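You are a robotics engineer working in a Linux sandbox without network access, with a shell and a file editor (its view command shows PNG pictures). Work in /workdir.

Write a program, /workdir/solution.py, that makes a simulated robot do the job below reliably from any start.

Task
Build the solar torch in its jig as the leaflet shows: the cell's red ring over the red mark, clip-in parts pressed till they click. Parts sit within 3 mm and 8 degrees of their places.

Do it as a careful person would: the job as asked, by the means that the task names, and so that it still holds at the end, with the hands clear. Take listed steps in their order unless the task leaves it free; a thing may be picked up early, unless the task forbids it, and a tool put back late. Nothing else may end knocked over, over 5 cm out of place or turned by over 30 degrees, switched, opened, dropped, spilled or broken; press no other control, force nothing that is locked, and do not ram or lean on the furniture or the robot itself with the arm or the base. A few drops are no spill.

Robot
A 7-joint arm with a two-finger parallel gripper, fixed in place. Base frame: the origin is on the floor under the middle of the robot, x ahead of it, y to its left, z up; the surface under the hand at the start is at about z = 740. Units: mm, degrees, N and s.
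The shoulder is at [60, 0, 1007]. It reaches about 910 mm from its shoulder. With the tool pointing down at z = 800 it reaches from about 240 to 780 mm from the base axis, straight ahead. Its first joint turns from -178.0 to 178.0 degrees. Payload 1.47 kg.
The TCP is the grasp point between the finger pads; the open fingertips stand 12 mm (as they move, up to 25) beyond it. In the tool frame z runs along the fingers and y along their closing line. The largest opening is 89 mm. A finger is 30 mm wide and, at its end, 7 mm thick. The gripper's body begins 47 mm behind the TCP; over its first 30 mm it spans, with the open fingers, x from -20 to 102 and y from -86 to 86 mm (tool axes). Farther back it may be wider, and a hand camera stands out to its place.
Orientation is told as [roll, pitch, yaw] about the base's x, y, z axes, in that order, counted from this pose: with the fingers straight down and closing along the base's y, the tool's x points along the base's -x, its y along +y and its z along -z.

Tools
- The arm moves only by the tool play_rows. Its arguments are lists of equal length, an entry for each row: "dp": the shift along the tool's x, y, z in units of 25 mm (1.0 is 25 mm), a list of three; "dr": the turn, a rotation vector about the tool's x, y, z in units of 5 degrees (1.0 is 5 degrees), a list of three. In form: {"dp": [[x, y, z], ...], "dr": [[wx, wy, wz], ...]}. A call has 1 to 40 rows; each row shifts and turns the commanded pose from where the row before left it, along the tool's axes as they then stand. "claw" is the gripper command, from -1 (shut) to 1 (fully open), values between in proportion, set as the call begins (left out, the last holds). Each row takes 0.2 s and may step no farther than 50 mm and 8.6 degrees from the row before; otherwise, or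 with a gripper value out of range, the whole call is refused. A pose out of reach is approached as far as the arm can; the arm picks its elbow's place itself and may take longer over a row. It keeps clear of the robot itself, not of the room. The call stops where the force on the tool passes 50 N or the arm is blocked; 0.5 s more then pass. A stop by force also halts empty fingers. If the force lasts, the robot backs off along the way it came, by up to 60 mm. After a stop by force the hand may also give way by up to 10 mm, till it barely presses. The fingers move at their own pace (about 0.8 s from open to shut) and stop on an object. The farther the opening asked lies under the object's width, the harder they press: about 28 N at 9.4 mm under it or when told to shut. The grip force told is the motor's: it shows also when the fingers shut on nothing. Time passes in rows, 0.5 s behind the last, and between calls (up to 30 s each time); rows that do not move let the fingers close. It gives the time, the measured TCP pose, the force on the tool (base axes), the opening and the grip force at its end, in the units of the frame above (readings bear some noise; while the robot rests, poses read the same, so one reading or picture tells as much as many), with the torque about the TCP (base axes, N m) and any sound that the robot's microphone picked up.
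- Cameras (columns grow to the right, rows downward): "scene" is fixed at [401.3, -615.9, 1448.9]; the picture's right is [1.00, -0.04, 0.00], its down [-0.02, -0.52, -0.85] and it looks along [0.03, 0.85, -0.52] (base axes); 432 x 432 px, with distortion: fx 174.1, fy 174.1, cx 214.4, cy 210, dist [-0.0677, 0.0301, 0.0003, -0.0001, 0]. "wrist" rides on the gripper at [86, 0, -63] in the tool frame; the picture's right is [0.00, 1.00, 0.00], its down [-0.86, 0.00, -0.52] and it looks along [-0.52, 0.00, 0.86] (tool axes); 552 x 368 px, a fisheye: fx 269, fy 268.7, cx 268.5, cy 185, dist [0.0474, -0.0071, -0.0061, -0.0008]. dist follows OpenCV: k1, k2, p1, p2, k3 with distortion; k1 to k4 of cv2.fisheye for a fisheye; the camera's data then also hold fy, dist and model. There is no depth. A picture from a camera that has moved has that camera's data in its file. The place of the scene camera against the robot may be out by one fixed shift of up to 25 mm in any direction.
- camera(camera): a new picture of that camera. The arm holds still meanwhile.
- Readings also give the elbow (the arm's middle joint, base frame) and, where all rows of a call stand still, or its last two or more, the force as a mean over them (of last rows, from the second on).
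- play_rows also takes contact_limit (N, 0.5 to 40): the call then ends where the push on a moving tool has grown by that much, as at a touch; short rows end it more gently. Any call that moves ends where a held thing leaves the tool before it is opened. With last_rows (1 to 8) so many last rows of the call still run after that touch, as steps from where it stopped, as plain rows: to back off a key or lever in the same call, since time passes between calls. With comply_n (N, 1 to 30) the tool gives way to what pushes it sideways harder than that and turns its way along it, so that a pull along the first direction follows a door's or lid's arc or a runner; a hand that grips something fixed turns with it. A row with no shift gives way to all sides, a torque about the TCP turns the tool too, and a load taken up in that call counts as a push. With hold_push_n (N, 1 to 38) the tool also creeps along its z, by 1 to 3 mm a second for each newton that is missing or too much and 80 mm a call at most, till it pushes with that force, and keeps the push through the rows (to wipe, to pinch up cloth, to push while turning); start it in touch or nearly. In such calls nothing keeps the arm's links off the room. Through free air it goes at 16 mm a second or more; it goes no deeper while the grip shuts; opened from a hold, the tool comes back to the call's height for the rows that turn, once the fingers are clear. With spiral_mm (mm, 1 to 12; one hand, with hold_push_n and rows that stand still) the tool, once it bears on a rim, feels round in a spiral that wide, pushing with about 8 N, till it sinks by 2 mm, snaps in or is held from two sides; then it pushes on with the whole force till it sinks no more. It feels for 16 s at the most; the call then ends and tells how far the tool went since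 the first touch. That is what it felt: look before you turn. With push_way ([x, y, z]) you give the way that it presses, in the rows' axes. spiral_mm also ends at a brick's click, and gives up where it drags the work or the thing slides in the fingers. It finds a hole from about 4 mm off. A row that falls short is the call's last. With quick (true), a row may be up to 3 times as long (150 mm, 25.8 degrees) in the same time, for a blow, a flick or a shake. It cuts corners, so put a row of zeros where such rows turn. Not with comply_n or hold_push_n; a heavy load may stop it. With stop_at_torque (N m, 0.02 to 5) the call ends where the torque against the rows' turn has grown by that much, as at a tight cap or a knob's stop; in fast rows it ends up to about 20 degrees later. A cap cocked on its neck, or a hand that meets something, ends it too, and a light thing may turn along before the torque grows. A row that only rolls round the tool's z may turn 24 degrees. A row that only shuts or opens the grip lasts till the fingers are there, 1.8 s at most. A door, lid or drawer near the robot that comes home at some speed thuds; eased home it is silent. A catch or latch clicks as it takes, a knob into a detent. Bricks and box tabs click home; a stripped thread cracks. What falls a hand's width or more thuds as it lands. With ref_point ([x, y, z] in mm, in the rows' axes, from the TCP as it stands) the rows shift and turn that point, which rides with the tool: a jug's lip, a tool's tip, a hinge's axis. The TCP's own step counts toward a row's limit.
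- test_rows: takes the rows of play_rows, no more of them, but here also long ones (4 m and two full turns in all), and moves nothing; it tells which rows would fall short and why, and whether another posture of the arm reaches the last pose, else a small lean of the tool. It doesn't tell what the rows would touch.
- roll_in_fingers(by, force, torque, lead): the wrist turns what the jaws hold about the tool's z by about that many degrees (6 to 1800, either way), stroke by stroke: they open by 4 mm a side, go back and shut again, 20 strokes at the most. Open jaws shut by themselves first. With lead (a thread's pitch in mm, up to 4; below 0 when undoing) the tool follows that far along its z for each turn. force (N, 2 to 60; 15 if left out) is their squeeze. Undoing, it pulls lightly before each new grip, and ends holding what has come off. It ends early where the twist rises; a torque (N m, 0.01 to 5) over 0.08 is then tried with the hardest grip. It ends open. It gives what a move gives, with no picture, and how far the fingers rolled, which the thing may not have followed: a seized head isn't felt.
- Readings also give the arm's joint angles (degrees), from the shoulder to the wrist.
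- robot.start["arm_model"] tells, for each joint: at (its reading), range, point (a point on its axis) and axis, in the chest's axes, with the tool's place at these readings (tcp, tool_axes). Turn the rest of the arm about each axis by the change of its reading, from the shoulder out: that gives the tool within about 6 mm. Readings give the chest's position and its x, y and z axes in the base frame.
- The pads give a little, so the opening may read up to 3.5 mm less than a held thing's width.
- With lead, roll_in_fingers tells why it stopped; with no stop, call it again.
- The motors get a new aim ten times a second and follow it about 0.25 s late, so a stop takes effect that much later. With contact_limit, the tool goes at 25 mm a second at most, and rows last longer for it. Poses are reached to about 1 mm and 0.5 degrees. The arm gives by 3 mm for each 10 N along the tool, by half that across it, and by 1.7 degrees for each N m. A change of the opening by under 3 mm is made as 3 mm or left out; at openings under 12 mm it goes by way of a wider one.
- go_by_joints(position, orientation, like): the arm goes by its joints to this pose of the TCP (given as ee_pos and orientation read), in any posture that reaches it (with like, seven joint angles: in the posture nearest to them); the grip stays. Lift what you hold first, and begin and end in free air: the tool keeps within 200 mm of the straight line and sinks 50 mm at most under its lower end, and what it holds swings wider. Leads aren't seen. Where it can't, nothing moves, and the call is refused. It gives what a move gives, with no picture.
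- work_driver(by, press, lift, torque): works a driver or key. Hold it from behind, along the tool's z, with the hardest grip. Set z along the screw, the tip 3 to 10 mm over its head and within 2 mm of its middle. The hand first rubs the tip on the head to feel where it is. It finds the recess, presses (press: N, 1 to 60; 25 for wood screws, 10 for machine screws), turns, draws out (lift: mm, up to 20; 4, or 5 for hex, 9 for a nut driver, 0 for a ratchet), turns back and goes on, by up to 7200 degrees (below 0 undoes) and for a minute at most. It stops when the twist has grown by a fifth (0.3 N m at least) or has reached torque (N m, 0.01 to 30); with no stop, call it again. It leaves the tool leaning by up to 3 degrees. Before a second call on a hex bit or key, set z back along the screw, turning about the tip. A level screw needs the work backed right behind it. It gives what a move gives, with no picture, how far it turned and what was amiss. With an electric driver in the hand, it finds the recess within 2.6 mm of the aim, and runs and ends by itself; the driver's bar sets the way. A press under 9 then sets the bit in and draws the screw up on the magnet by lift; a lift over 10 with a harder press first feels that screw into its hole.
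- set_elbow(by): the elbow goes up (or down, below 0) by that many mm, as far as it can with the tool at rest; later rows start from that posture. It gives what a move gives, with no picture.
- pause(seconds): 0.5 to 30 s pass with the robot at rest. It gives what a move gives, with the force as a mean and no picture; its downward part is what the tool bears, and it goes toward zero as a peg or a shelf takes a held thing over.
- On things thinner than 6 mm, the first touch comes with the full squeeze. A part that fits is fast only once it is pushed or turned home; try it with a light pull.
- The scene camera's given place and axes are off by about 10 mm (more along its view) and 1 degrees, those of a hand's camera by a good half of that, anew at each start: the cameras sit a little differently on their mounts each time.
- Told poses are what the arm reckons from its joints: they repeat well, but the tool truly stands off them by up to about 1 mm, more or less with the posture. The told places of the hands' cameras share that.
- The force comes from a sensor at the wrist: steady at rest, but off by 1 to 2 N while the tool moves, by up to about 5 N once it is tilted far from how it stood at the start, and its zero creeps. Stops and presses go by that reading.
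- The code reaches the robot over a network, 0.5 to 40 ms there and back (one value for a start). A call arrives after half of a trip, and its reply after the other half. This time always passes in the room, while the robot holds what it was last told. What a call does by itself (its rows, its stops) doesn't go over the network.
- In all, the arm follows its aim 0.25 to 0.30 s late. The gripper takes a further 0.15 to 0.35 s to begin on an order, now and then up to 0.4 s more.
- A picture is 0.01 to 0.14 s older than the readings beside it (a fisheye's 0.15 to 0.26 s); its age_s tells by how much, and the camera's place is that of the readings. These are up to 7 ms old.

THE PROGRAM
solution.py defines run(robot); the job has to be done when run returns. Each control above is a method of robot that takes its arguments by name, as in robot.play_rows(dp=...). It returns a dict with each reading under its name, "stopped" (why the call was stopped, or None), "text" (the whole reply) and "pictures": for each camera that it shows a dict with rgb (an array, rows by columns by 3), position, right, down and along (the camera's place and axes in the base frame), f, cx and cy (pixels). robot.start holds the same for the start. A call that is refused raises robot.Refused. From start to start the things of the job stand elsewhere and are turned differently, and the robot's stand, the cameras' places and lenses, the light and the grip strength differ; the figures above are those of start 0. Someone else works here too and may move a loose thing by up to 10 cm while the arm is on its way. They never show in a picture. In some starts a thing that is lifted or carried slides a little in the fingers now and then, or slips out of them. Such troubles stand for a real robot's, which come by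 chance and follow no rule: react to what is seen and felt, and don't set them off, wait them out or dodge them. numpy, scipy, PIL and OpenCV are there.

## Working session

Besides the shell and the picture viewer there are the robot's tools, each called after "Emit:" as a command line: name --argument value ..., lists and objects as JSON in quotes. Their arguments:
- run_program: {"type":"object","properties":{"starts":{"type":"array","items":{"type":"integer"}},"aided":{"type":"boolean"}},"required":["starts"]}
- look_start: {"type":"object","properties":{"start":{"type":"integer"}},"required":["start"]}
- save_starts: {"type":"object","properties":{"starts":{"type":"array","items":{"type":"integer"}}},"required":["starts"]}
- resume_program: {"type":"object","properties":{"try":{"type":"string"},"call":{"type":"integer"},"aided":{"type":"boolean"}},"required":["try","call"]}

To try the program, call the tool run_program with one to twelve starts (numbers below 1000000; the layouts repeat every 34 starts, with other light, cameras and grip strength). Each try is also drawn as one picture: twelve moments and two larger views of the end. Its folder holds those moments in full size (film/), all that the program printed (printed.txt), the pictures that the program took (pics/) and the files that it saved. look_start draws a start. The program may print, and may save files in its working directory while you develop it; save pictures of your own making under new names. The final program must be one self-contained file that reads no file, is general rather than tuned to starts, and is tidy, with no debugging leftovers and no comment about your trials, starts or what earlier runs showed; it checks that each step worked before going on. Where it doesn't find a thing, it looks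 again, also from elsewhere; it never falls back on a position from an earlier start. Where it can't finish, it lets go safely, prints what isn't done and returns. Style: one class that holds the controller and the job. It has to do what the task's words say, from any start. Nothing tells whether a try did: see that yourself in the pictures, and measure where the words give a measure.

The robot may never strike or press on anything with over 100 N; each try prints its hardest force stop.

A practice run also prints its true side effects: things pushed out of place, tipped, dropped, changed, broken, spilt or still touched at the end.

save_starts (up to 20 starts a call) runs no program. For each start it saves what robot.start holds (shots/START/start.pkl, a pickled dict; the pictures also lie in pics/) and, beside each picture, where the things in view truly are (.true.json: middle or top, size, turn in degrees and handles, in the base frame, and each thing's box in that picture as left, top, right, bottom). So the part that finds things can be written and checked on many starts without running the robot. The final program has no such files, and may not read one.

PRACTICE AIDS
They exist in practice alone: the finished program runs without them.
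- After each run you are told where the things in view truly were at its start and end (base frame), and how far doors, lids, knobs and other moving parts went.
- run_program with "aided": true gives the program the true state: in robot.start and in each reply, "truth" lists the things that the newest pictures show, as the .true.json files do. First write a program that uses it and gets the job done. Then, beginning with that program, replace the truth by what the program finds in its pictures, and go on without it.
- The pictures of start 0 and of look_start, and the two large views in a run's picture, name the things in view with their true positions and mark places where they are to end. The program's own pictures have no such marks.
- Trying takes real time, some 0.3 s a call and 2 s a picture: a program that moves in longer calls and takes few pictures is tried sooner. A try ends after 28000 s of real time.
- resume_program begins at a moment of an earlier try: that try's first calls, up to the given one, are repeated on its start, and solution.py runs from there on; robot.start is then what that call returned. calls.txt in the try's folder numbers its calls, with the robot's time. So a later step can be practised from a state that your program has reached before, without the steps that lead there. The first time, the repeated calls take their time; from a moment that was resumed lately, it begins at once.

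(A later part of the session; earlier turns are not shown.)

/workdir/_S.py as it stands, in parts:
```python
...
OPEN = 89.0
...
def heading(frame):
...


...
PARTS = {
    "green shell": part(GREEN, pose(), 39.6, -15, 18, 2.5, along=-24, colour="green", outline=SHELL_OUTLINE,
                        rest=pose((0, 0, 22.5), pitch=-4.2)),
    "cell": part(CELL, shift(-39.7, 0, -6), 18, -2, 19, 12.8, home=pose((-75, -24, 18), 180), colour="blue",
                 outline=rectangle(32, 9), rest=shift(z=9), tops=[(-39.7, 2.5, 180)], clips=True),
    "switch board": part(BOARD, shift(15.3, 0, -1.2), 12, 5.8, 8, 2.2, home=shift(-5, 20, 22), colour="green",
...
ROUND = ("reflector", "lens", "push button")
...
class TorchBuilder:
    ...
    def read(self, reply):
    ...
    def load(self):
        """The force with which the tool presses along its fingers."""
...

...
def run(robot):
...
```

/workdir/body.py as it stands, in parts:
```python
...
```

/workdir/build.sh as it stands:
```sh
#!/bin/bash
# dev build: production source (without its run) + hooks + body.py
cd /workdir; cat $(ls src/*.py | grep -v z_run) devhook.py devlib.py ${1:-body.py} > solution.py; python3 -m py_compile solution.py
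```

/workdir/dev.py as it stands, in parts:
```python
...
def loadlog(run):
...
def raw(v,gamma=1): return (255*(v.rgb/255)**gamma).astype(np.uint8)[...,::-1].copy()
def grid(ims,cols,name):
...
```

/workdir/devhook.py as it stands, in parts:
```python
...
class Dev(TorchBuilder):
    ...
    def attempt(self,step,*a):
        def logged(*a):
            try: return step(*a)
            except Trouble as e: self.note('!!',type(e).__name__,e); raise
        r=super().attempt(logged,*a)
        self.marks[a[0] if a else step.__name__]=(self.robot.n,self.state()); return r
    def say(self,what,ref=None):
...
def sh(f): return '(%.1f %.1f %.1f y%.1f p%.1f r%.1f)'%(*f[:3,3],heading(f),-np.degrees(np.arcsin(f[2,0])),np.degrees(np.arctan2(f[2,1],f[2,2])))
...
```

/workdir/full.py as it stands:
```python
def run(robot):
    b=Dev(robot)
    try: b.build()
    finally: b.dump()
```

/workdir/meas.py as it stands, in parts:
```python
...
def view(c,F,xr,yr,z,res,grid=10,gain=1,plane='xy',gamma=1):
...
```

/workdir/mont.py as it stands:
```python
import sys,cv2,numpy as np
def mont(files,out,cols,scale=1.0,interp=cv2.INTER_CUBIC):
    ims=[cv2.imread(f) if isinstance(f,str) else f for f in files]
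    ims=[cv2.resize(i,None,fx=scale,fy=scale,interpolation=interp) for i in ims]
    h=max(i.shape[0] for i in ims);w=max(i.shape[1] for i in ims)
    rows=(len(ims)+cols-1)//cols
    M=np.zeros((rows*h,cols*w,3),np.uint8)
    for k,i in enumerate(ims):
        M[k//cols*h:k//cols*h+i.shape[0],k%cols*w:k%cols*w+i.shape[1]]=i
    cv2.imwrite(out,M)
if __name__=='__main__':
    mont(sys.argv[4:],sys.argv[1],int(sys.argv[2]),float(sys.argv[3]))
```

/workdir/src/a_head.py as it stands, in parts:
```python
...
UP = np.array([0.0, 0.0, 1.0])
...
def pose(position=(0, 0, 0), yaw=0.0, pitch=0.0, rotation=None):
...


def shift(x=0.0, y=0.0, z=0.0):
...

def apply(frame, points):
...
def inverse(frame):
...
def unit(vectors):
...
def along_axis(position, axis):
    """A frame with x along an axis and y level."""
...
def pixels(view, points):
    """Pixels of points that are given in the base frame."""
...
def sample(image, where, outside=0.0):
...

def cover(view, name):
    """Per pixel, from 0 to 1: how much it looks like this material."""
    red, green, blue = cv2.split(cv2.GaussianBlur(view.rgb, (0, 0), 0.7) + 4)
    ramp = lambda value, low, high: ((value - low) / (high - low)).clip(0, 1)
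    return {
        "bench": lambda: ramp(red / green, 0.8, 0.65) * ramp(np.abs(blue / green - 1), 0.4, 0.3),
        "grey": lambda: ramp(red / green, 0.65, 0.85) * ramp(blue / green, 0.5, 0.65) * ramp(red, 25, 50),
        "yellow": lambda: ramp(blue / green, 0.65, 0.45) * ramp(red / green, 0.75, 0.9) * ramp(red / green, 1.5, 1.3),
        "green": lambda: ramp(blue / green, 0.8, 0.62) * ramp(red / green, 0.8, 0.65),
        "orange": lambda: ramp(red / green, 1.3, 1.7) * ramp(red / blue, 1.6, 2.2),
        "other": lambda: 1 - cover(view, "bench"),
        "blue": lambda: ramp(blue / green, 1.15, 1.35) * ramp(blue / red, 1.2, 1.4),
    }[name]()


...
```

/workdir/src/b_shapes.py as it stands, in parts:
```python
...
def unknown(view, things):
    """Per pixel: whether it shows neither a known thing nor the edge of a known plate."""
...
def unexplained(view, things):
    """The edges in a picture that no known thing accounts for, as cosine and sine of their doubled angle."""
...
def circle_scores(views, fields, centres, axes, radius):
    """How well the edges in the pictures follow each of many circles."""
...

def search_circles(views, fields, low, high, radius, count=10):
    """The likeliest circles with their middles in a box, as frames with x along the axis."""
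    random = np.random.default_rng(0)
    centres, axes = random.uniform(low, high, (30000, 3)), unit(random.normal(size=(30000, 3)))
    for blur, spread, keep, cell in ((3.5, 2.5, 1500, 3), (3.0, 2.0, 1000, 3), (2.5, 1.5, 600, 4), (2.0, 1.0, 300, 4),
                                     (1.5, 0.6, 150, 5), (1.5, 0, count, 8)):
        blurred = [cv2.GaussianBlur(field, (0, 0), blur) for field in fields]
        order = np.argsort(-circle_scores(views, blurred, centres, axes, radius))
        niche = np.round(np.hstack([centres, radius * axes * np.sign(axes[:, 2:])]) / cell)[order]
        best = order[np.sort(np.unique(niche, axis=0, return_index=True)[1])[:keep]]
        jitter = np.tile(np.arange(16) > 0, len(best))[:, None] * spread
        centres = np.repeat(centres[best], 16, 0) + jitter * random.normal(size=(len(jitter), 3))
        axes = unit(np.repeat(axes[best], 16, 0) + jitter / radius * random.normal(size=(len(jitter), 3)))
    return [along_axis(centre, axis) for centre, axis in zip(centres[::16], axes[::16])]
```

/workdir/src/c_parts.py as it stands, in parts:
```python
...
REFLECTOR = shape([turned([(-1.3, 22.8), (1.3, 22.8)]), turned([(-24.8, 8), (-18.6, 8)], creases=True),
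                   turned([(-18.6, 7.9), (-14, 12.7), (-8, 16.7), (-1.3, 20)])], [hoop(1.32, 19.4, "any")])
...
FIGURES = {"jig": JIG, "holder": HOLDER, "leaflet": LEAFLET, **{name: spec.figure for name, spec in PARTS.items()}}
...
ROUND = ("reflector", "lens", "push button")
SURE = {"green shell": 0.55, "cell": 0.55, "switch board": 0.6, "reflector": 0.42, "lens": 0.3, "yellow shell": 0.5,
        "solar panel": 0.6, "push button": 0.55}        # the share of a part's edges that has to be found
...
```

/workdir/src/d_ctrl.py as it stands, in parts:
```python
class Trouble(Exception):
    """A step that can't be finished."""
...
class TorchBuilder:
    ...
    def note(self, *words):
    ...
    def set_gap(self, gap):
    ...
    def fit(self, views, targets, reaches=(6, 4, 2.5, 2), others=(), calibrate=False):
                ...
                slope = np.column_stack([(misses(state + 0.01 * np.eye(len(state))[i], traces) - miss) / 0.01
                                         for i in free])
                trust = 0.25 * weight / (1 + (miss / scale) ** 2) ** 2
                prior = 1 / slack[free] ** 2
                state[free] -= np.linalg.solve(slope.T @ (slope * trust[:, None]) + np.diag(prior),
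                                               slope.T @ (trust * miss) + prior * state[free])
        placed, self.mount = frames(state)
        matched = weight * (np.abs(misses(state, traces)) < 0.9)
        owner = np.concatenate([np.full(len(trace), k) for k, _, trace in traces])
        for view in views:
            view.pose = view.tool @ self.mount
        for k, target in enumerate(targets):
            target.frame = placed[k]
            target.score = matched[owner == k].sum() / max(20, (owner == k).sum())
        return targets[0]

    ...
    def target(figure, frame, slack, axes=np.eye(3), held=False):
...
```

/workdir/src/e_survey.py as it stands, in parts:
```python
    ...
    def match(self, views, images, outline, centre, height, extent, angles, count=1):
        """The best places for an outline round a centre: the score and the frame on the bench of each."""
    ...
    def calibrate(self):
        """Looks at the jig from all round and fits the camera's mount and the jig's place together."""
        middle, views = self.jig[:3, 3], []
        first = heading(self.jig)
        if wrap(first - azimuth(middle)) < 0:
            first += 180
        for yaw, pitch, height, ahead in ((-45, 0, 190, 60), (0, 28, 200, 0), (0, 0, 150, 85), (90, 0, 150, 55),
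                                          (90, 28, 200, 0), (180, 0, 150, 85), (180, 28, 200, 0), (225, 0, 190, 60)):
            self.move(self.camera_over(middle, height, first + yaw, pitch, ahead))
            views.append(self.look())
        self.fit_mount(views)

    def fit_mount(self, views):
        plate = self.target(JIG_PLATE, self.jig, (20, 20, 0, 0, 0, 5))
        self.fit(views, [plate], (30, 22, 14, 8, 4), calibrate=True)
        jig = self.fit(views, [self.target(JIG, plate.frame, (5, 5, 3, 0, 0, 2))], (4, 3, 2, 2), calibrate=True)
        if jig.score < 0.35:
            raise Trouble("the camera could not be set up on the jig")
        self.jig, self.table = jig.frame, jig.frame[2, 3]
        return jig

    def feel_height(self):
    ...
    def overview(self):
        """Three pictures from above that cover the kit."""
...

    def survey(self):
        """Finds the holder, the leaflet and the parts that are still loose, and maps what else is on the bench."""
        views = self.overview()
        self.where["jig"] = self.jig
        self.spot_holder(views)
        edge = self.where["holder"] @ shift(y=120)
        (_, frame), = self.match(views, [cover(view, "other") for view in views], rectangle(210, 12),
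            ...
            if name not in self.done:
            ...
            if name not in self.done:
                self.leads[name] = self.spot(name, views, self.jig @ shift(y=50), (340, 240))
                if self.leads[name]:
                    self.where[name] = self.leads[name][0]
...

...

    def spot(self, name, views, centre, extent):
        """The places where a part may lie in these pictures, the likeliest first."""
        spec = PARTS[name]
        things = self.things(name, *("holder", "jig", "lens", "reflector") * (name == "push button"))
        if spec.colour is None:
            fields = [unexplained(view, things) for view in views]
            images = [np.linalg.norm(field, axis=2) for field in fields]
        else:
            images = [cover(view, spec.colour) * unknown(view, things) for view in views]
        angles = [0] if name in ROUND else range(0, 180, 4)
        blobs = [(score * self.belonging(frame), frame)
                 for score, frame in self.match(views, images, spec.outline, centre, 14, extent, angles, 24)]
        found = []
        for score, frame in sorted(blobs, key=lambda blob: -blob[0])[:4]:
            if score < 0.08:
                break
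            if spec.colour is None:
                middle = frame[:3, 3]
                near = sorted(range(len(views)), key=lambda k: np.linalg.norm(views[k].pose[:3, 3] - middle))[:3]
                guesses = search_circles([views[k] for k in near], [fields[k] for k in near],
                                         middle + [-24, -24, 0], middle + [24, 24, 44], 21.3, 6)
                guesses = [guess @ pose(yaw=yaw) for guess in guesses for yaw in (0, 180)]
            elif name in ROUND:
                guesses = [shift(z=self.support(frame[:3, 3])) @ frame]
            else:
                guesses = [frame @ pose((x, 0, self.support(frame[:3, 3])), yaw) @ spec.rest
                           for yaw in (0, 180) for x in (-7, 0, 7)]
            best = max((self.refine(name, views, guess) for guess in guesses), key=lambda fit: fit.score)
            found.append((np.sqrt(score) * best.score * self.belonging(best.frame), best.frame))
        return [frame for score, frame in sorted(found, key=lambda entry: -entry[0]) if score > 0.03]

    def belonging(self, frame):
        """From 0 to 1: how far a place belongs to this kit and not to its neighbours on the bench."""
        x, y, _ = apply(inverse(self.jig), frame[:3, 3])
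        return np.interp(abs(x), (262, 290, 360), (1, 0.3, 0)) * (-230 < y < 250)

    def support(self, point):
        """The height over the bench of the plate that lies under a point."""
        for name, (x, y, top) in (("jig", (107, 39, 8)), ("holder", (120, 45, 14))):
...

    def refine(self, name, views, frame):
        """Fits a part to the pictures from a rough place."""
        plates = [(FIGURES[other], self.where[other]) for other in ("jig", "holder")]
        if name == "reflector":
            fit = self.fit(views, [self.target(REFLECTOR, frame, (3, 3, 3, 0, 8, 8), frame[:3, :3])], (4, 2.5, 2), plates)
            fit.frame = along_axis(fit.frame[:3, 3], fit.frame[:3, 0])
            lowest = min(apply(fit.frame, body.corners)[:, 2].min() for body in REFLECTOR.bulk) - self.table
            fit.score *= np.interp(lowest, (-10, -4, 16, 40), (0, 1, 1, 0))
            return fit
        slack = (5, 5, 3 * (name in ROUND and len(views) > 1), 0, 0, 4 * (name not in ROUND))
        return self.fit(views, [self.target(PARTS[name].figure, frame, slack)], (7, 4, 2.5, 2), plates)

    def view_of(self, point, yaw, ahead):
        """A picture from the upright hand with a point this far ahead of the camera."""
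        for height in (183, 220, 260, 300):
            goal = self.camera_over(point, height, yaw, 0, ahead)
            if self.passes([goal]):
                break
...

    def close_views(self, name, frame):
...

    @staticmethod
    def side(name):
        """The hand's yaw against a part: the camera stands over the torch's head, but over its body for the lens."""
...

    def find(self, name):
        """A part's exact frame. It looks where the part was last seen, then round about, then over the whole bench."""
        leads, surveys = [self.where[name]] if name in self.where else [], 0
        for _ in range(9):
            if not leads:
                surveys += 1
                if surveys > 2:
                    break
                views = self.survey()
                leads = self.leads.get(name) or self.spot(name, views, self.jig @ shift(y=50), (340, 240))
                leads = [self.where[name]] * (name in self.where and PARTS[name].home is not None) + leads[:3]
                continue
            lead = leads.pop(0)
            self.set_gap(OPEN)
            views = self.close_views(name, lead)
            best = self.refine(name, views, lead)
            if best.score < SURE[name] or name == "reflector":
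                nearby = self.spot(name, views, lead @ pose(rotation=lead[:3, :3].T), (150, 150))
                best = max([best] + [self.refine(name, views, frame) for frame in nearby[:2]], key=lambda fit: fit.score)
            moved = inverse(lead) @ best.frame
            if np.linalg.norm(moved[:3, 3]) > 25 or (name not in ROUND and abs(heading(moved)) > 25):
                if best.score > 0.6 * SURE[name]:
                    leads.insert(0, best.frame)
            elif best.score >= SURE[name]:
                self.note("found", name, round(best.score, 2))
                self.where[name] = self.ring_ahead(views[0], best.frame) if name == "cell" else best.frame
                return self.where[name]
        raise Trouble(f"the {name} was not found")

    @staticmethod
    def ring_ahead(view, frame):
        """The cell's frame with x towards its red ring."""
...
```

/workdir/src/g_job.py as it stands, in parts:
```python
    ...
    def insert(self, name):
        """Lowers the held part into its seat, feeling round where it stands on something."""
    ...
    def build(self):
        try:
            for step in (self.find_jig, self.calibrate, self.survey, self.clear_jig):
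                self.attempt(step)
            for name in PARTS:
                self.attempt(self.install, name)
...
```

```bash
cd /workdir; python3 - <<'E'
import re
p='src/b_shapes.py'; s=open(p).read()
s=s[:s.index('def search_circles')]+'''def search_cup(views, fields, spot, count=8):
    """The likeliest frames of the reflector round a spot on the bench, by its rim, its mouth and its neck."""
    random = np.random.default_rng(0)
    axes = unit(random.normal(size=(20000, 3)))
    level = np.hypot(axes[:, 0], axes[:, 1])
    resting = np.maximum(23 * level + 1.3, 25 * axes[:, 2] + 8 * level)
    centres = spot + random.uniform((-22, -22, -1), (22, 22, 15), axes.shape) + resting[:, None] * UP + axes * [8, 8, 0]
    for blur, spread, keep, cell in ((3.5, 2.5, 1000, 3), (2.5, 2.0, 600, 3), (2.0, 1.3, 400, 3), (1.5, 0.8, 200, 4),
                                     (1.0, 0.5, 100, 4), (1.0, 0, count, 6)):
        blurred = [cv2.GaussianBlur(field, (0, 0), blur) for field in fields]
        order = np.argsort(-sum(weight * circle_scores(views, blurred, centres + x * axes, axes, radius)
                                for x, radius, weight in ((0, 22.8, 2), (1.3, 19.4, 1), (-24.8, 8, 1))))
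        niche = np.round(np.hstack([centres, 23 * axes]) / cell)[order]
        best = order[np.sort(np.unique(niche, axis=0, return_index=True)[1])[:keep]]
        jitter = np.tile(np.arange(12) > 0, len(best))[:, None] * spread
        centres = np.repeat(centres[best], 12, 0) + jitter * random.normal(size=(len(jitter), 3))
        axes = unit(np.repeat(axes[best], 12, 0) + jitter / 23 * random.normal(size=(len(jitter), 3)))
    return [along_axis(centre, axis) for centre, axis in zip(centres[::12], axes[::12])]
'''
open(p,'w').write(s)
p='src/e_survey.py'; s=open(p).read()
a=s.index('    def spot(self'); b=s.index('    def belonging')
s=s[:a]+'''    def spot(self, name, views, centre, extent):
        """The fits of a part at the places where it may lie in these pictures, the likeliest first."""
        spec = PARTS[name]
        things = self.things(name, *("holder", "jig", "lens", "reflector") * (name == "push button"))
        if spec.colour is None:
            fields = [unexplained(view, things) for view in views]
            images = [np.linalg.norm(field, axis=2) for field in fields]
        else:
            images = [cover(view, spec.colour) * unknown(view, things) for view in views]
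        angles = [0] if name in ROUND else range(0, 180, 4)
        blobs = [(score * self.belonging(frame), frame)
                 for score, frame in self.match(views, images, spec.outline, centre, 14, extent, angles, 24)]
        fits = []
        for score, frame in sorted(blobs, key=lambda blob: -blob[0])[:5]:
            near = best_views(views, frame[:3, 3] + 14 * UP)
            if score < 0.05 or not near:
                continue
            if spec.colour is None:
                guesses = search_cup([views[k] for k in near], [fields[k] for k in near], frame[:3, 3])
            elif name in ROUND:
                guesses = [shift(z=self.support(frame[:3, 3])) @ frame]
            else:
                guesses = [frame @ pose((x, 0, self.support(frame[:3, 3])), yaw) @ spec.rest
                           for yaw in (0, 180) for x in (-7, 0, 7)]
            fit = self.best_fit(name, [views[k] for k in near], guesses)
            fit.rank = score ** 0.25 * fit.score * self.belonging(fit.frame)
            fits.append(fit)
        return sorted((fit for fit in fits if fit.rank > 0.1), key=lambda fit: -fit.rank)

    def best_fit(self, name, views, guesses):
        """The best fit from several rough places, shaken a little so that it settles on the right edges."""
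        best = max((self.refine(name, views, guess) for guess in guesses), key=lambda fit: fit.score)
        if name == "reflector":
            for nudge in (shift(1.5), shift(-1.5), pose(yaw=5), pose(yaw=-5), pose(pitch=5), pose(pitch=-5), pose()):
                best = max(best, self.refine(name, views, best.frame @ nudge), key=lambda fit: fit.score)
        return best

'''+s[b:]
s=s.replace('''    def survey(self):
        """Finds the holder, the leaflet and the parts that are still loose, and maps what else is on the bench."""
        views = self.overview()''','''    def survey(self, closer=()):
        """Finds the holder, the leaflet and the parts that are still loose, and maps what else is on the bench."""
        views = self.overview()''')
s=s.replace('''                self.leads[name] = self.spot(name, views, self.jig @ shift(y=50), (340, 240))
''','''                seen = views + list(closer) * (name in ROUND)
                self.leads[name] = [fit.frame for fit in self.spot(name, seen, self.jig @ shift(y=50), (340, 240))]
''')
open(p,'w').write(s)
p='src/a_head.py'; s=open(p).read()
s=s.replace('''def cover(view, name):''','''def best_views(views, point, count=4):
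    """The numbers of the nearest views that have a point in plain sight."""
    in_sight = [k for k, view in enumerate(views)
                if sample(view.clear, pixels(view, point + 12 * np.vstack([np.eye(3), -np.eye(3)]))).mean() > 0.8]
    return sorted(in_sight, key=lambda k: np.linalg.norm(views[k].pose[:3, 3] - point))[:count]


def cover(view, name):''')
open(p,'w').write(s)
E
cat > t1.py <<'E'
from dev import *
import time
from multiprocessing import Pool
def one(run):
    b,vs=loadlog(run); b.where={}; b.done=[]; b.taken=set(); b.leads={}
    k0=[i for i,v in enumerate(vs) if 'calibrate' in v.tag]; k0=k0[0] if k0 else 1
    b.overview=lambda: vs[k0+8:k0+11]
    R={}; sp=b.spot
    def spot(name,*a): R[name]=sp(name,*a); return R[name]
    b.spot=spot
    t0=time.time(); b.survey(vs[k0:k0+8]); dt=time.time()-t0
    o=f"{run[5:]:12s}{dt:3.0f}s"
    for name,tn,off in (('reflector','reflector cup',(-12,0,0)),('push button','push button',(0,0,5))):
        t=[v.truth[tn] for v in vs[:k0+11] if tn in v.truth]
        c=np.array(t[0]['centre']) if t else np.zeros(3)
        o+=f" |{apply(inverse(b.jig),c).round()[:2]} "+' '.join(f"{np.linalg.norm(apply(f.frame,off)-c):.0f}:{f.score:.2f}/{f.rank:.2f}" for f in R[name][:3])
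    return o
runs=sorted(glob.glob('runs/01[01]_start*'))+sorted(glob.glob('runs/028*'))[1:]
cv2.setNumThreads(1)
with Pool(2) as p: print('\n'.join(p.map(one,runs)))
E
time python3 t1.py
```

```text
010_start0    9s |[ 5. 87.] 2:0.80/0.56 285:0.37/0.21 199:0.31/0.21 |[-41.   6.] 2:0.92/0.84
010_start1    9s |[151. 194.] 2:0.87/0.68 2:0.90/0.65 161:0.47/0.21 |[144.  78.] 1:0.90/0.81
010_start33   9s |[149. 201.] 1:0.89/0.70 225:0.40/0.24 205:0.35/0.17 |[-13. -10.] 1:0.93/0.86
011_start14  10s |[49. 11.] 1:0.64/0.49 227:0.42/0.24 227:0.37/0.22 |[ 93. 115.] 1:0.91/0.85
011_start18  10s |[-27.  10.] 1:0.77/0.62 304:0.41/0.24 94:0.22/0.15 |[-223.  122.] 1:0.90/0.75
011_start19  10s |[228.   3.] 1:0.71/0.51 1:0.73/0.48 |[76. 36.] 0:0.96/0.91
011_start2    9s |[-28.  -4.] 1:0.77/0.60 285:0.48/0.37 |[-58.  78.] 1:0.87/0.77
011_start22  10s |[43. 63.] 1:0.84/0.64 238:0.42/0.24 237:0.36/0.18 |[204. 105.] 1:0.91/0.78
011_start25   9s |[-31. -18.] 1:0.79/0.64 314:0.62/0.45 309:0.41/0.22 |[ 30. 183.] 1:0.84/0.56
011_start26   8s |[ 56. -43.] 1:0.73/0.50 367:0.48/0.33 226:0.38/0.22 |[116. 136.] 2:0.84/0.78
011_start27  10s |[120.  71.] 1:0.80/0.57 1:0.79/0.53 152:0.38/0.24 |[ 97. 198.] 1:0.80/0.51
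011_start3   10s |[-17. -59.] 1:0.79/0.65 297:0.36/0.24 181:0.17/0.12 |[68. 35.] 1:0.96/0.91
011_start30  10s |[-23.  -5.] 1:0.83/0.66 299:0.43/0.24 299:0.42/0.23 |[214. 154.] 1:0.89/0.78
011_start5   10s |[-243.   78.] 3:0.77/0.61 3:0.75/0.53 515:0.42/0.27 |[ 91. 159.] 1:0.99/0.90
011_start9    9s |[51. 47.] 2:0.67/0.47 325:0.64/0.42 232:0.36/0.19 |[-245.  125.] 6:0.38/0.30
028_start4   10s |[-63.  63.] 1:0.82/0.65 325:0.33/0.20 319:0.18/0.11 |[159. 202.] 2:0.91/0.68
028_start5   10s |[-243.   77.] 2:0.77/0.59 2:0.75/0.52 525:0.44/0.24 |[ 91. 159.] 1:0.68/0.62
028_start6    8s |[19. 53.] 1:0.86/0.67 261:0.44/0.25 156:0.25/0.16 |[167.  84.] 1:0.78/0.68
028_start7    8s |[ 23. -53.] 1:0.82/0.66 364:0.62/0.39 256:0.38/0.23 |[188. 199.] 2:0.97/0.79
028_start8    9s |[-162.  179.] 0:0.84/0.65 0:0.84/0.55 427:0.33/0.22 |[148. 167.] 1:0.87/0.73
real	1m43.555s
user	3m2.510s
sys	0m8.860s
```

```bash
cd /workdir; cat > t7.py <<'E'
from dev import *
b,vs=loadlog('runs/011_start9')
t=[v.truth['push button'] for v in vs if 'push button' in v.truth][0]; c=np.array(t['centre']); print(t,[v.tag for v in vs[12:]])
ims=[]
for v in vs[9:12]+[v for v in vs[12:] if 'but' in v.tag]:
    u=pixels(v,c).astype(int); im=cv2.copyMakeBorder(raw(v,.8),300,300,300,300,cv2.BORDER_CONSTANT)
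    u=u.clip(-200,600)+300; r=50
    ims.append(cv2.resize(im[u[1]-r:u[1]+r,u[0]-r:u[0]+r],(300,300),interpolation=cv2.INTER_CUBIC))
print(grid(ims,5,'a'))
import json
for s in range(34):
    T={}
    for f in glob.glob(f'shots/{s}/**/*.true.json',recursive=True):
        d=json.load(open(f)); d=d if isinstance(d,list) else d.get('things',d)
        for t in d: T[t['name']]=t
    if 'push button' in T: print(s,T['push button']['centre'][2],T['push button'].get('tilt'),end=' | ')
E
python3 t7.py
```

```text
{'name': 'push button', 'centre': [678.0, 325.0, 745.0], 'size': [13.0, 13.0, 10.0], 'yaw': -50.0, 'tilt': 0, 'foot_top_z': [740.0, 750.0]} ['green torch shell', 'yellow torch shell', 'holder', 'reflector cup', 'reflector cup', 'reflector cup', 'push button', 'push button']
(300, 1500, 3)
1 745.0 0 | 2 745.0 0 | 3 753.0 0 | 4 745.0 0 | 5 759.0 0 | 6 745.0 0 | 9 745.0 0 | 10 745.0 0 | 14 759.0 0 | 15 745.0 0 | 19 753.0 0 | 20 745.0 0 | 24 753.0 0 | 26 759.0 0 | 28 745.0 0 | 30 745.0 0 | 32 745.0 0 | 33 753.0 0 | 
```

View /workdir/v/a.png

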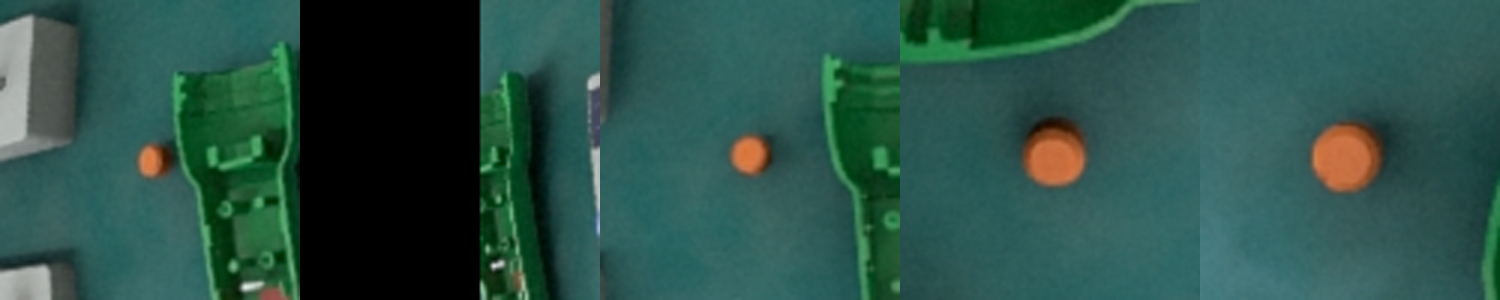

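```bash
cd /workdir; python3 - <<'E'
p='src/e_survey.py'; s=open(p).read()
a=s.index('    def refine(self'); b=s.index('    def view_of')
s=s[:a]+'''    def refine(self, name, views, frame):
        """Fits a part to the pictures from a rough place."""
        screens = [(FIGURES[other], self.where[other]) for other in ("jig", "holder", "green shell", "yellow shell")
                   if other in self.where and other not in self.done and not ("shell" in name and "shell" in other)]
        if name != "reflector":
            slack = (5, 5, 3 * (name in ROUND and len(views) > 1), 0, 0, 4 * (name not in ROUND))
            return self.fit(views, [self.target(PARTS[name].figure, frame, slack)], (7, 4, 2.5, 2), screens)
        fit = self.fit(views, [self.target(REFLECTOR, frame, (3, 3, 3, 0, 8, 8), frame[:3, :3])], (4, 2.5, 2), screens)
        fit.frame = along_axis(fit.frame[:3, 3], fit.frame[:3, 0])
        lowest = min(apply(fit.frame, body.corners)[:, 2].min() for body in REFLECTOR.bulk) - self.table
        fit.score *= np.interp(lowest, (-10, -4, 16, 40), (0, 1, 1, 0))
        behind = fit.points[:, 0] < -5
        fit.body = (fit.matched[behind].sum() + 2) / (behind.sum() + 4)
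        fit.score *= min(1, fit.body / 0.45)
        return fit

'''+s[b:]
a=s.index('    def find(self'); b=s.index('    @staticmethod\n    def ring_ahead')
s=s[:a]+'''    def find(self, name):
        """A part's exact frame. It looks where the part was last seen, then round about, then over the whole bench."""
        leads, surveys = [self.where[name]] if name in self.where else [], 0
        for _ in range(10):
            if not leads:
                surveys += 1
                if surveys > 2:
                    break
                views = self.survey()
                leads = self.leads.get(name) or [fit.frame for fit in self.spot(name, views, self.jig @ shift(y=50), (340, 240))]
                leads = [self.where[name]] * (name in self.where and PARTS[name].home is not None) + leads[:2] + [self.jig]
            lead = leads.pop(0)
            self.set_gap(OPEN)
            views = self.close_views(name, lead)
            best = self.best_fit(name, views, [lead])
            if best.score < SURE[name] + 0.15 * (name == "reflector"):
                nearby = self.spot(name, views, lead @ pose(rotation=lead[:3, :3].T), (150, 150))
                best = max([best] + nearby[:1], key=lambda fit: fit.score)
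            moved = inverse(lead) @ best.frame
            self.note("looked", name, round(best.score, 2), sh(moved))
            if np.linalg.norm(moved[:3, 3]) > 25 or (name not in ROUND and abs(heading(moved)) > 25):
                if best.score > 0.7 * SURE[name]:
                    leads.insert(0, best.frame)
            elif best.score >= SURE[name]:
                self.where[name] = self.ring_ahead(views[0], best.frame) if name == "cell" else best.frame
                return self.where[name]
        raise Trouble(f"the {name} was not found")

'''+s[b:]
s=s.replace('''        self.fit_mount(views)

    def fit_mount(self, views):
''','')
s=s.replace('''        self.jig, self.table = jig.frame, jig.frame[2, 3]
        return jig
''','''        self.jig, self.table = jig.frame, jig.frame[2, 3]
        return views
''')
s=s.replace('''        """Looks at the jig from all round and fits the camera's mount and the jig's place together."""''','''        """Looks at the jig from all round, fits the camera's mount and the jig's place, and returns the pictures."""''')
open(p,'w').write(s)
p='src/d_ctrl.py'; s=open(p).read()
s=s.replace('''        owner = np.concatenate([np.full(len(trace), k) for k, _, trace in traces])
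''','''        owner = np.concatenate([np.full(len(trace), k) for k, _, trace in traces])
        points = np.vstack([trace[:, :3] for _, _, trace in traces])
''').replace('''            target.score = matched[owner == k].sum() / max(20, (owner == k).sum())
''','''            target.points, target.matched = points[owner == k], matched[owner == k]
            target.score = target.matched.sum() / max(20, len(target.matched))
''')
open(p,'w').write(s)
p='src/g_job.py'; s=open(p).read()
s=s.replace('''            for step in (self.find_jig, self.calibrate, self.survey, self.clear_jig):
                self.attempt(step)
''','''            self.attempt(self.find_jig)
            self.attempt(self.survey, self.attempt(self.calibrate))
            self.attempt(self.clear_jig)
''')
open(p,'w').write(s)
p='src/c_parts.py'; s=open(p).read()
s=s.replace('"reflector": 0.42','"reflector": 0.52')
open(p,'w').write(s)
p='devhook.py'; s=open(p).read()
s=s.replace("self.marks[a[0] if a else step.__name__]","self.marks[a[0] if a and isinstance(a[0],str) else step.__name__]")
open(p,'w').write(s)
E
sed -i 's|{f.score:.2f}/{f.rank:.2f}|{f.score:.2f}/{f.rank:.2f}/{getattr(f,"body",0):.1f}|; s|join(f"{np.linalg.norm(apply(f.frame,off)-c):.0f}\(.*\)}" for f|join(f"""{np.linalg.norm(apply(f.frame,off)-c):.0f}\1}""" for f|' t1.py; time python3 t1.py
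```

```text
010_start0   10s |[ 5. 87.] 2:0.80/0.56/0.7 199:0.19/0.13/0.3 285:0.21/0.12/0.3 |[-41.   6.] 2:0.92/0.84/0.0
010_start1    9s |[151. 194.] 2:0.87/0.68/0.5 2:0.90/0.65/0.7 332:0.24/0.16/0.4 |[144.  78.] 1:0.90/0.81/0.0
010_start33   9s |[149. 201.] 1:0.89/0.70/0.9 226:0.23/0.15/0.3 |[-13. -10.] 1:0.93/0.86/0.0
011_start14  10s |[49. 11.] 1:0.64/0.49/0.5 227:0.24/0.14/0.3 |[ 93. 115.] 1:0.91/0.85/0.0
011_start18   9s |[-27.  10.] 1:0.77/0.62/0.8 304:0.33/0.19/0.4 |[-223.  122.] 1:0.90/0.75/0.0
011_start19   9s |[228.   3.] 1:0.71/0.51/0.6 1:0.73/0.48/0.6 |[76. 36.] 0:0.96/0.91/0.0
011_start2    9s |[-28.  -4.] 1:0.77/0.60/0.7 284:0.23/0.17/0.2 |[-58.  78.] 1:0.87/0.77/0.0
011_start22  10s |[43. 63.] 1:0.84/0.64/0.8 238:0.24/0.14/0.3 |[204. 105.] 1:0.91/0.78/0.0
011_start25   9s |[-31. -18.] 1:0.79/0.64/0.8 314:0.42/0.31/0.3 309:0.33/0.18/0.4 |[ 30. 183.] 1:0.84/0.56/0.0
011_start26   9s |[ 56. -43.] 1:0.73/0.50/0.5 223:0.23/0.14/0.3 226:0.20/0.12/0.2 |[116. 136.] 2:0.84/0.78/0.0
011_start27  11s |[120.  71.] 1:0.80/0.57/0.7 1:0.79/0.53/0.6 138:0.25/0.15/0.3 |[ 97. 198.] 1:0.80/0.51/0.0
011_start3   10s |[-17. -59.] 1:0.79/0.65/0.8 296:0.36/0.24/0.4 314:0.53/0.10/0.4 |[68. 35.] 1:0.96/0.91/0.0
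011_start30  10s |[-23.  -5.] 1:0.83/0.66/0.9 299:0.31/0.18/0.3 299:0.30/0.17/0.3 |[214. 154.] 1:0.89/0.78/0.0
011_start5   10s |[-243.   78.] 3:0.77/0.61/0.6 3:0.75/0.53/0.6 516:0.33/0.21/0.4 |[ 91. 159.] 1:0.99/0.90/0.0
011_start9    9s |[51. 47.] 2:0.67/0.47/0.7 325:0.47/0.31/0.3 224:0.20/0.13/0.4 |[-245.  125.] 5:0.49/0.40/0.0
028_start4   10s |[-63.  63.] 1:0.82/0.65/0.7 363:0.61/0.11/0.5 |[159. 202.] 2:0.91/0.68/0.0
028_start5   10s |[-243.   77.] 2:0.77/0.59/0.5 2:0.75/0.52/0.5 525:0.22/0.12/0.2 |[ 91. 159.] 1:0.68/0.62/0.0
028_start6    8s |[19. 53.] 1:0.86/0.67/0.7 261:0.28/0.16/0.3 284:0.61/0.11/0.5 |[167.  84.] 1:0.78/0.68/0.0
028_start7    8s |[ 23. -53.] 1:0.82/0.66/0.7 364:0.41/0.25/0.3 257:0.23/0.14/0.3 |[188. 199.] 2:0.97/0.79/0.0
028_start8    9s |[-162.  179.] 0:0.84/0.65/0.8 0:0.84/0.55/0.8 427:0.16/0.11/0.2 |[148. 167.] 1:0.87/0.73/0.0
real	1m43.725s
user	3m2.097s
sys	0m8.648s
```

```bash
cd /workdir; ./build.sh full.py
```

```text
(no output)
```

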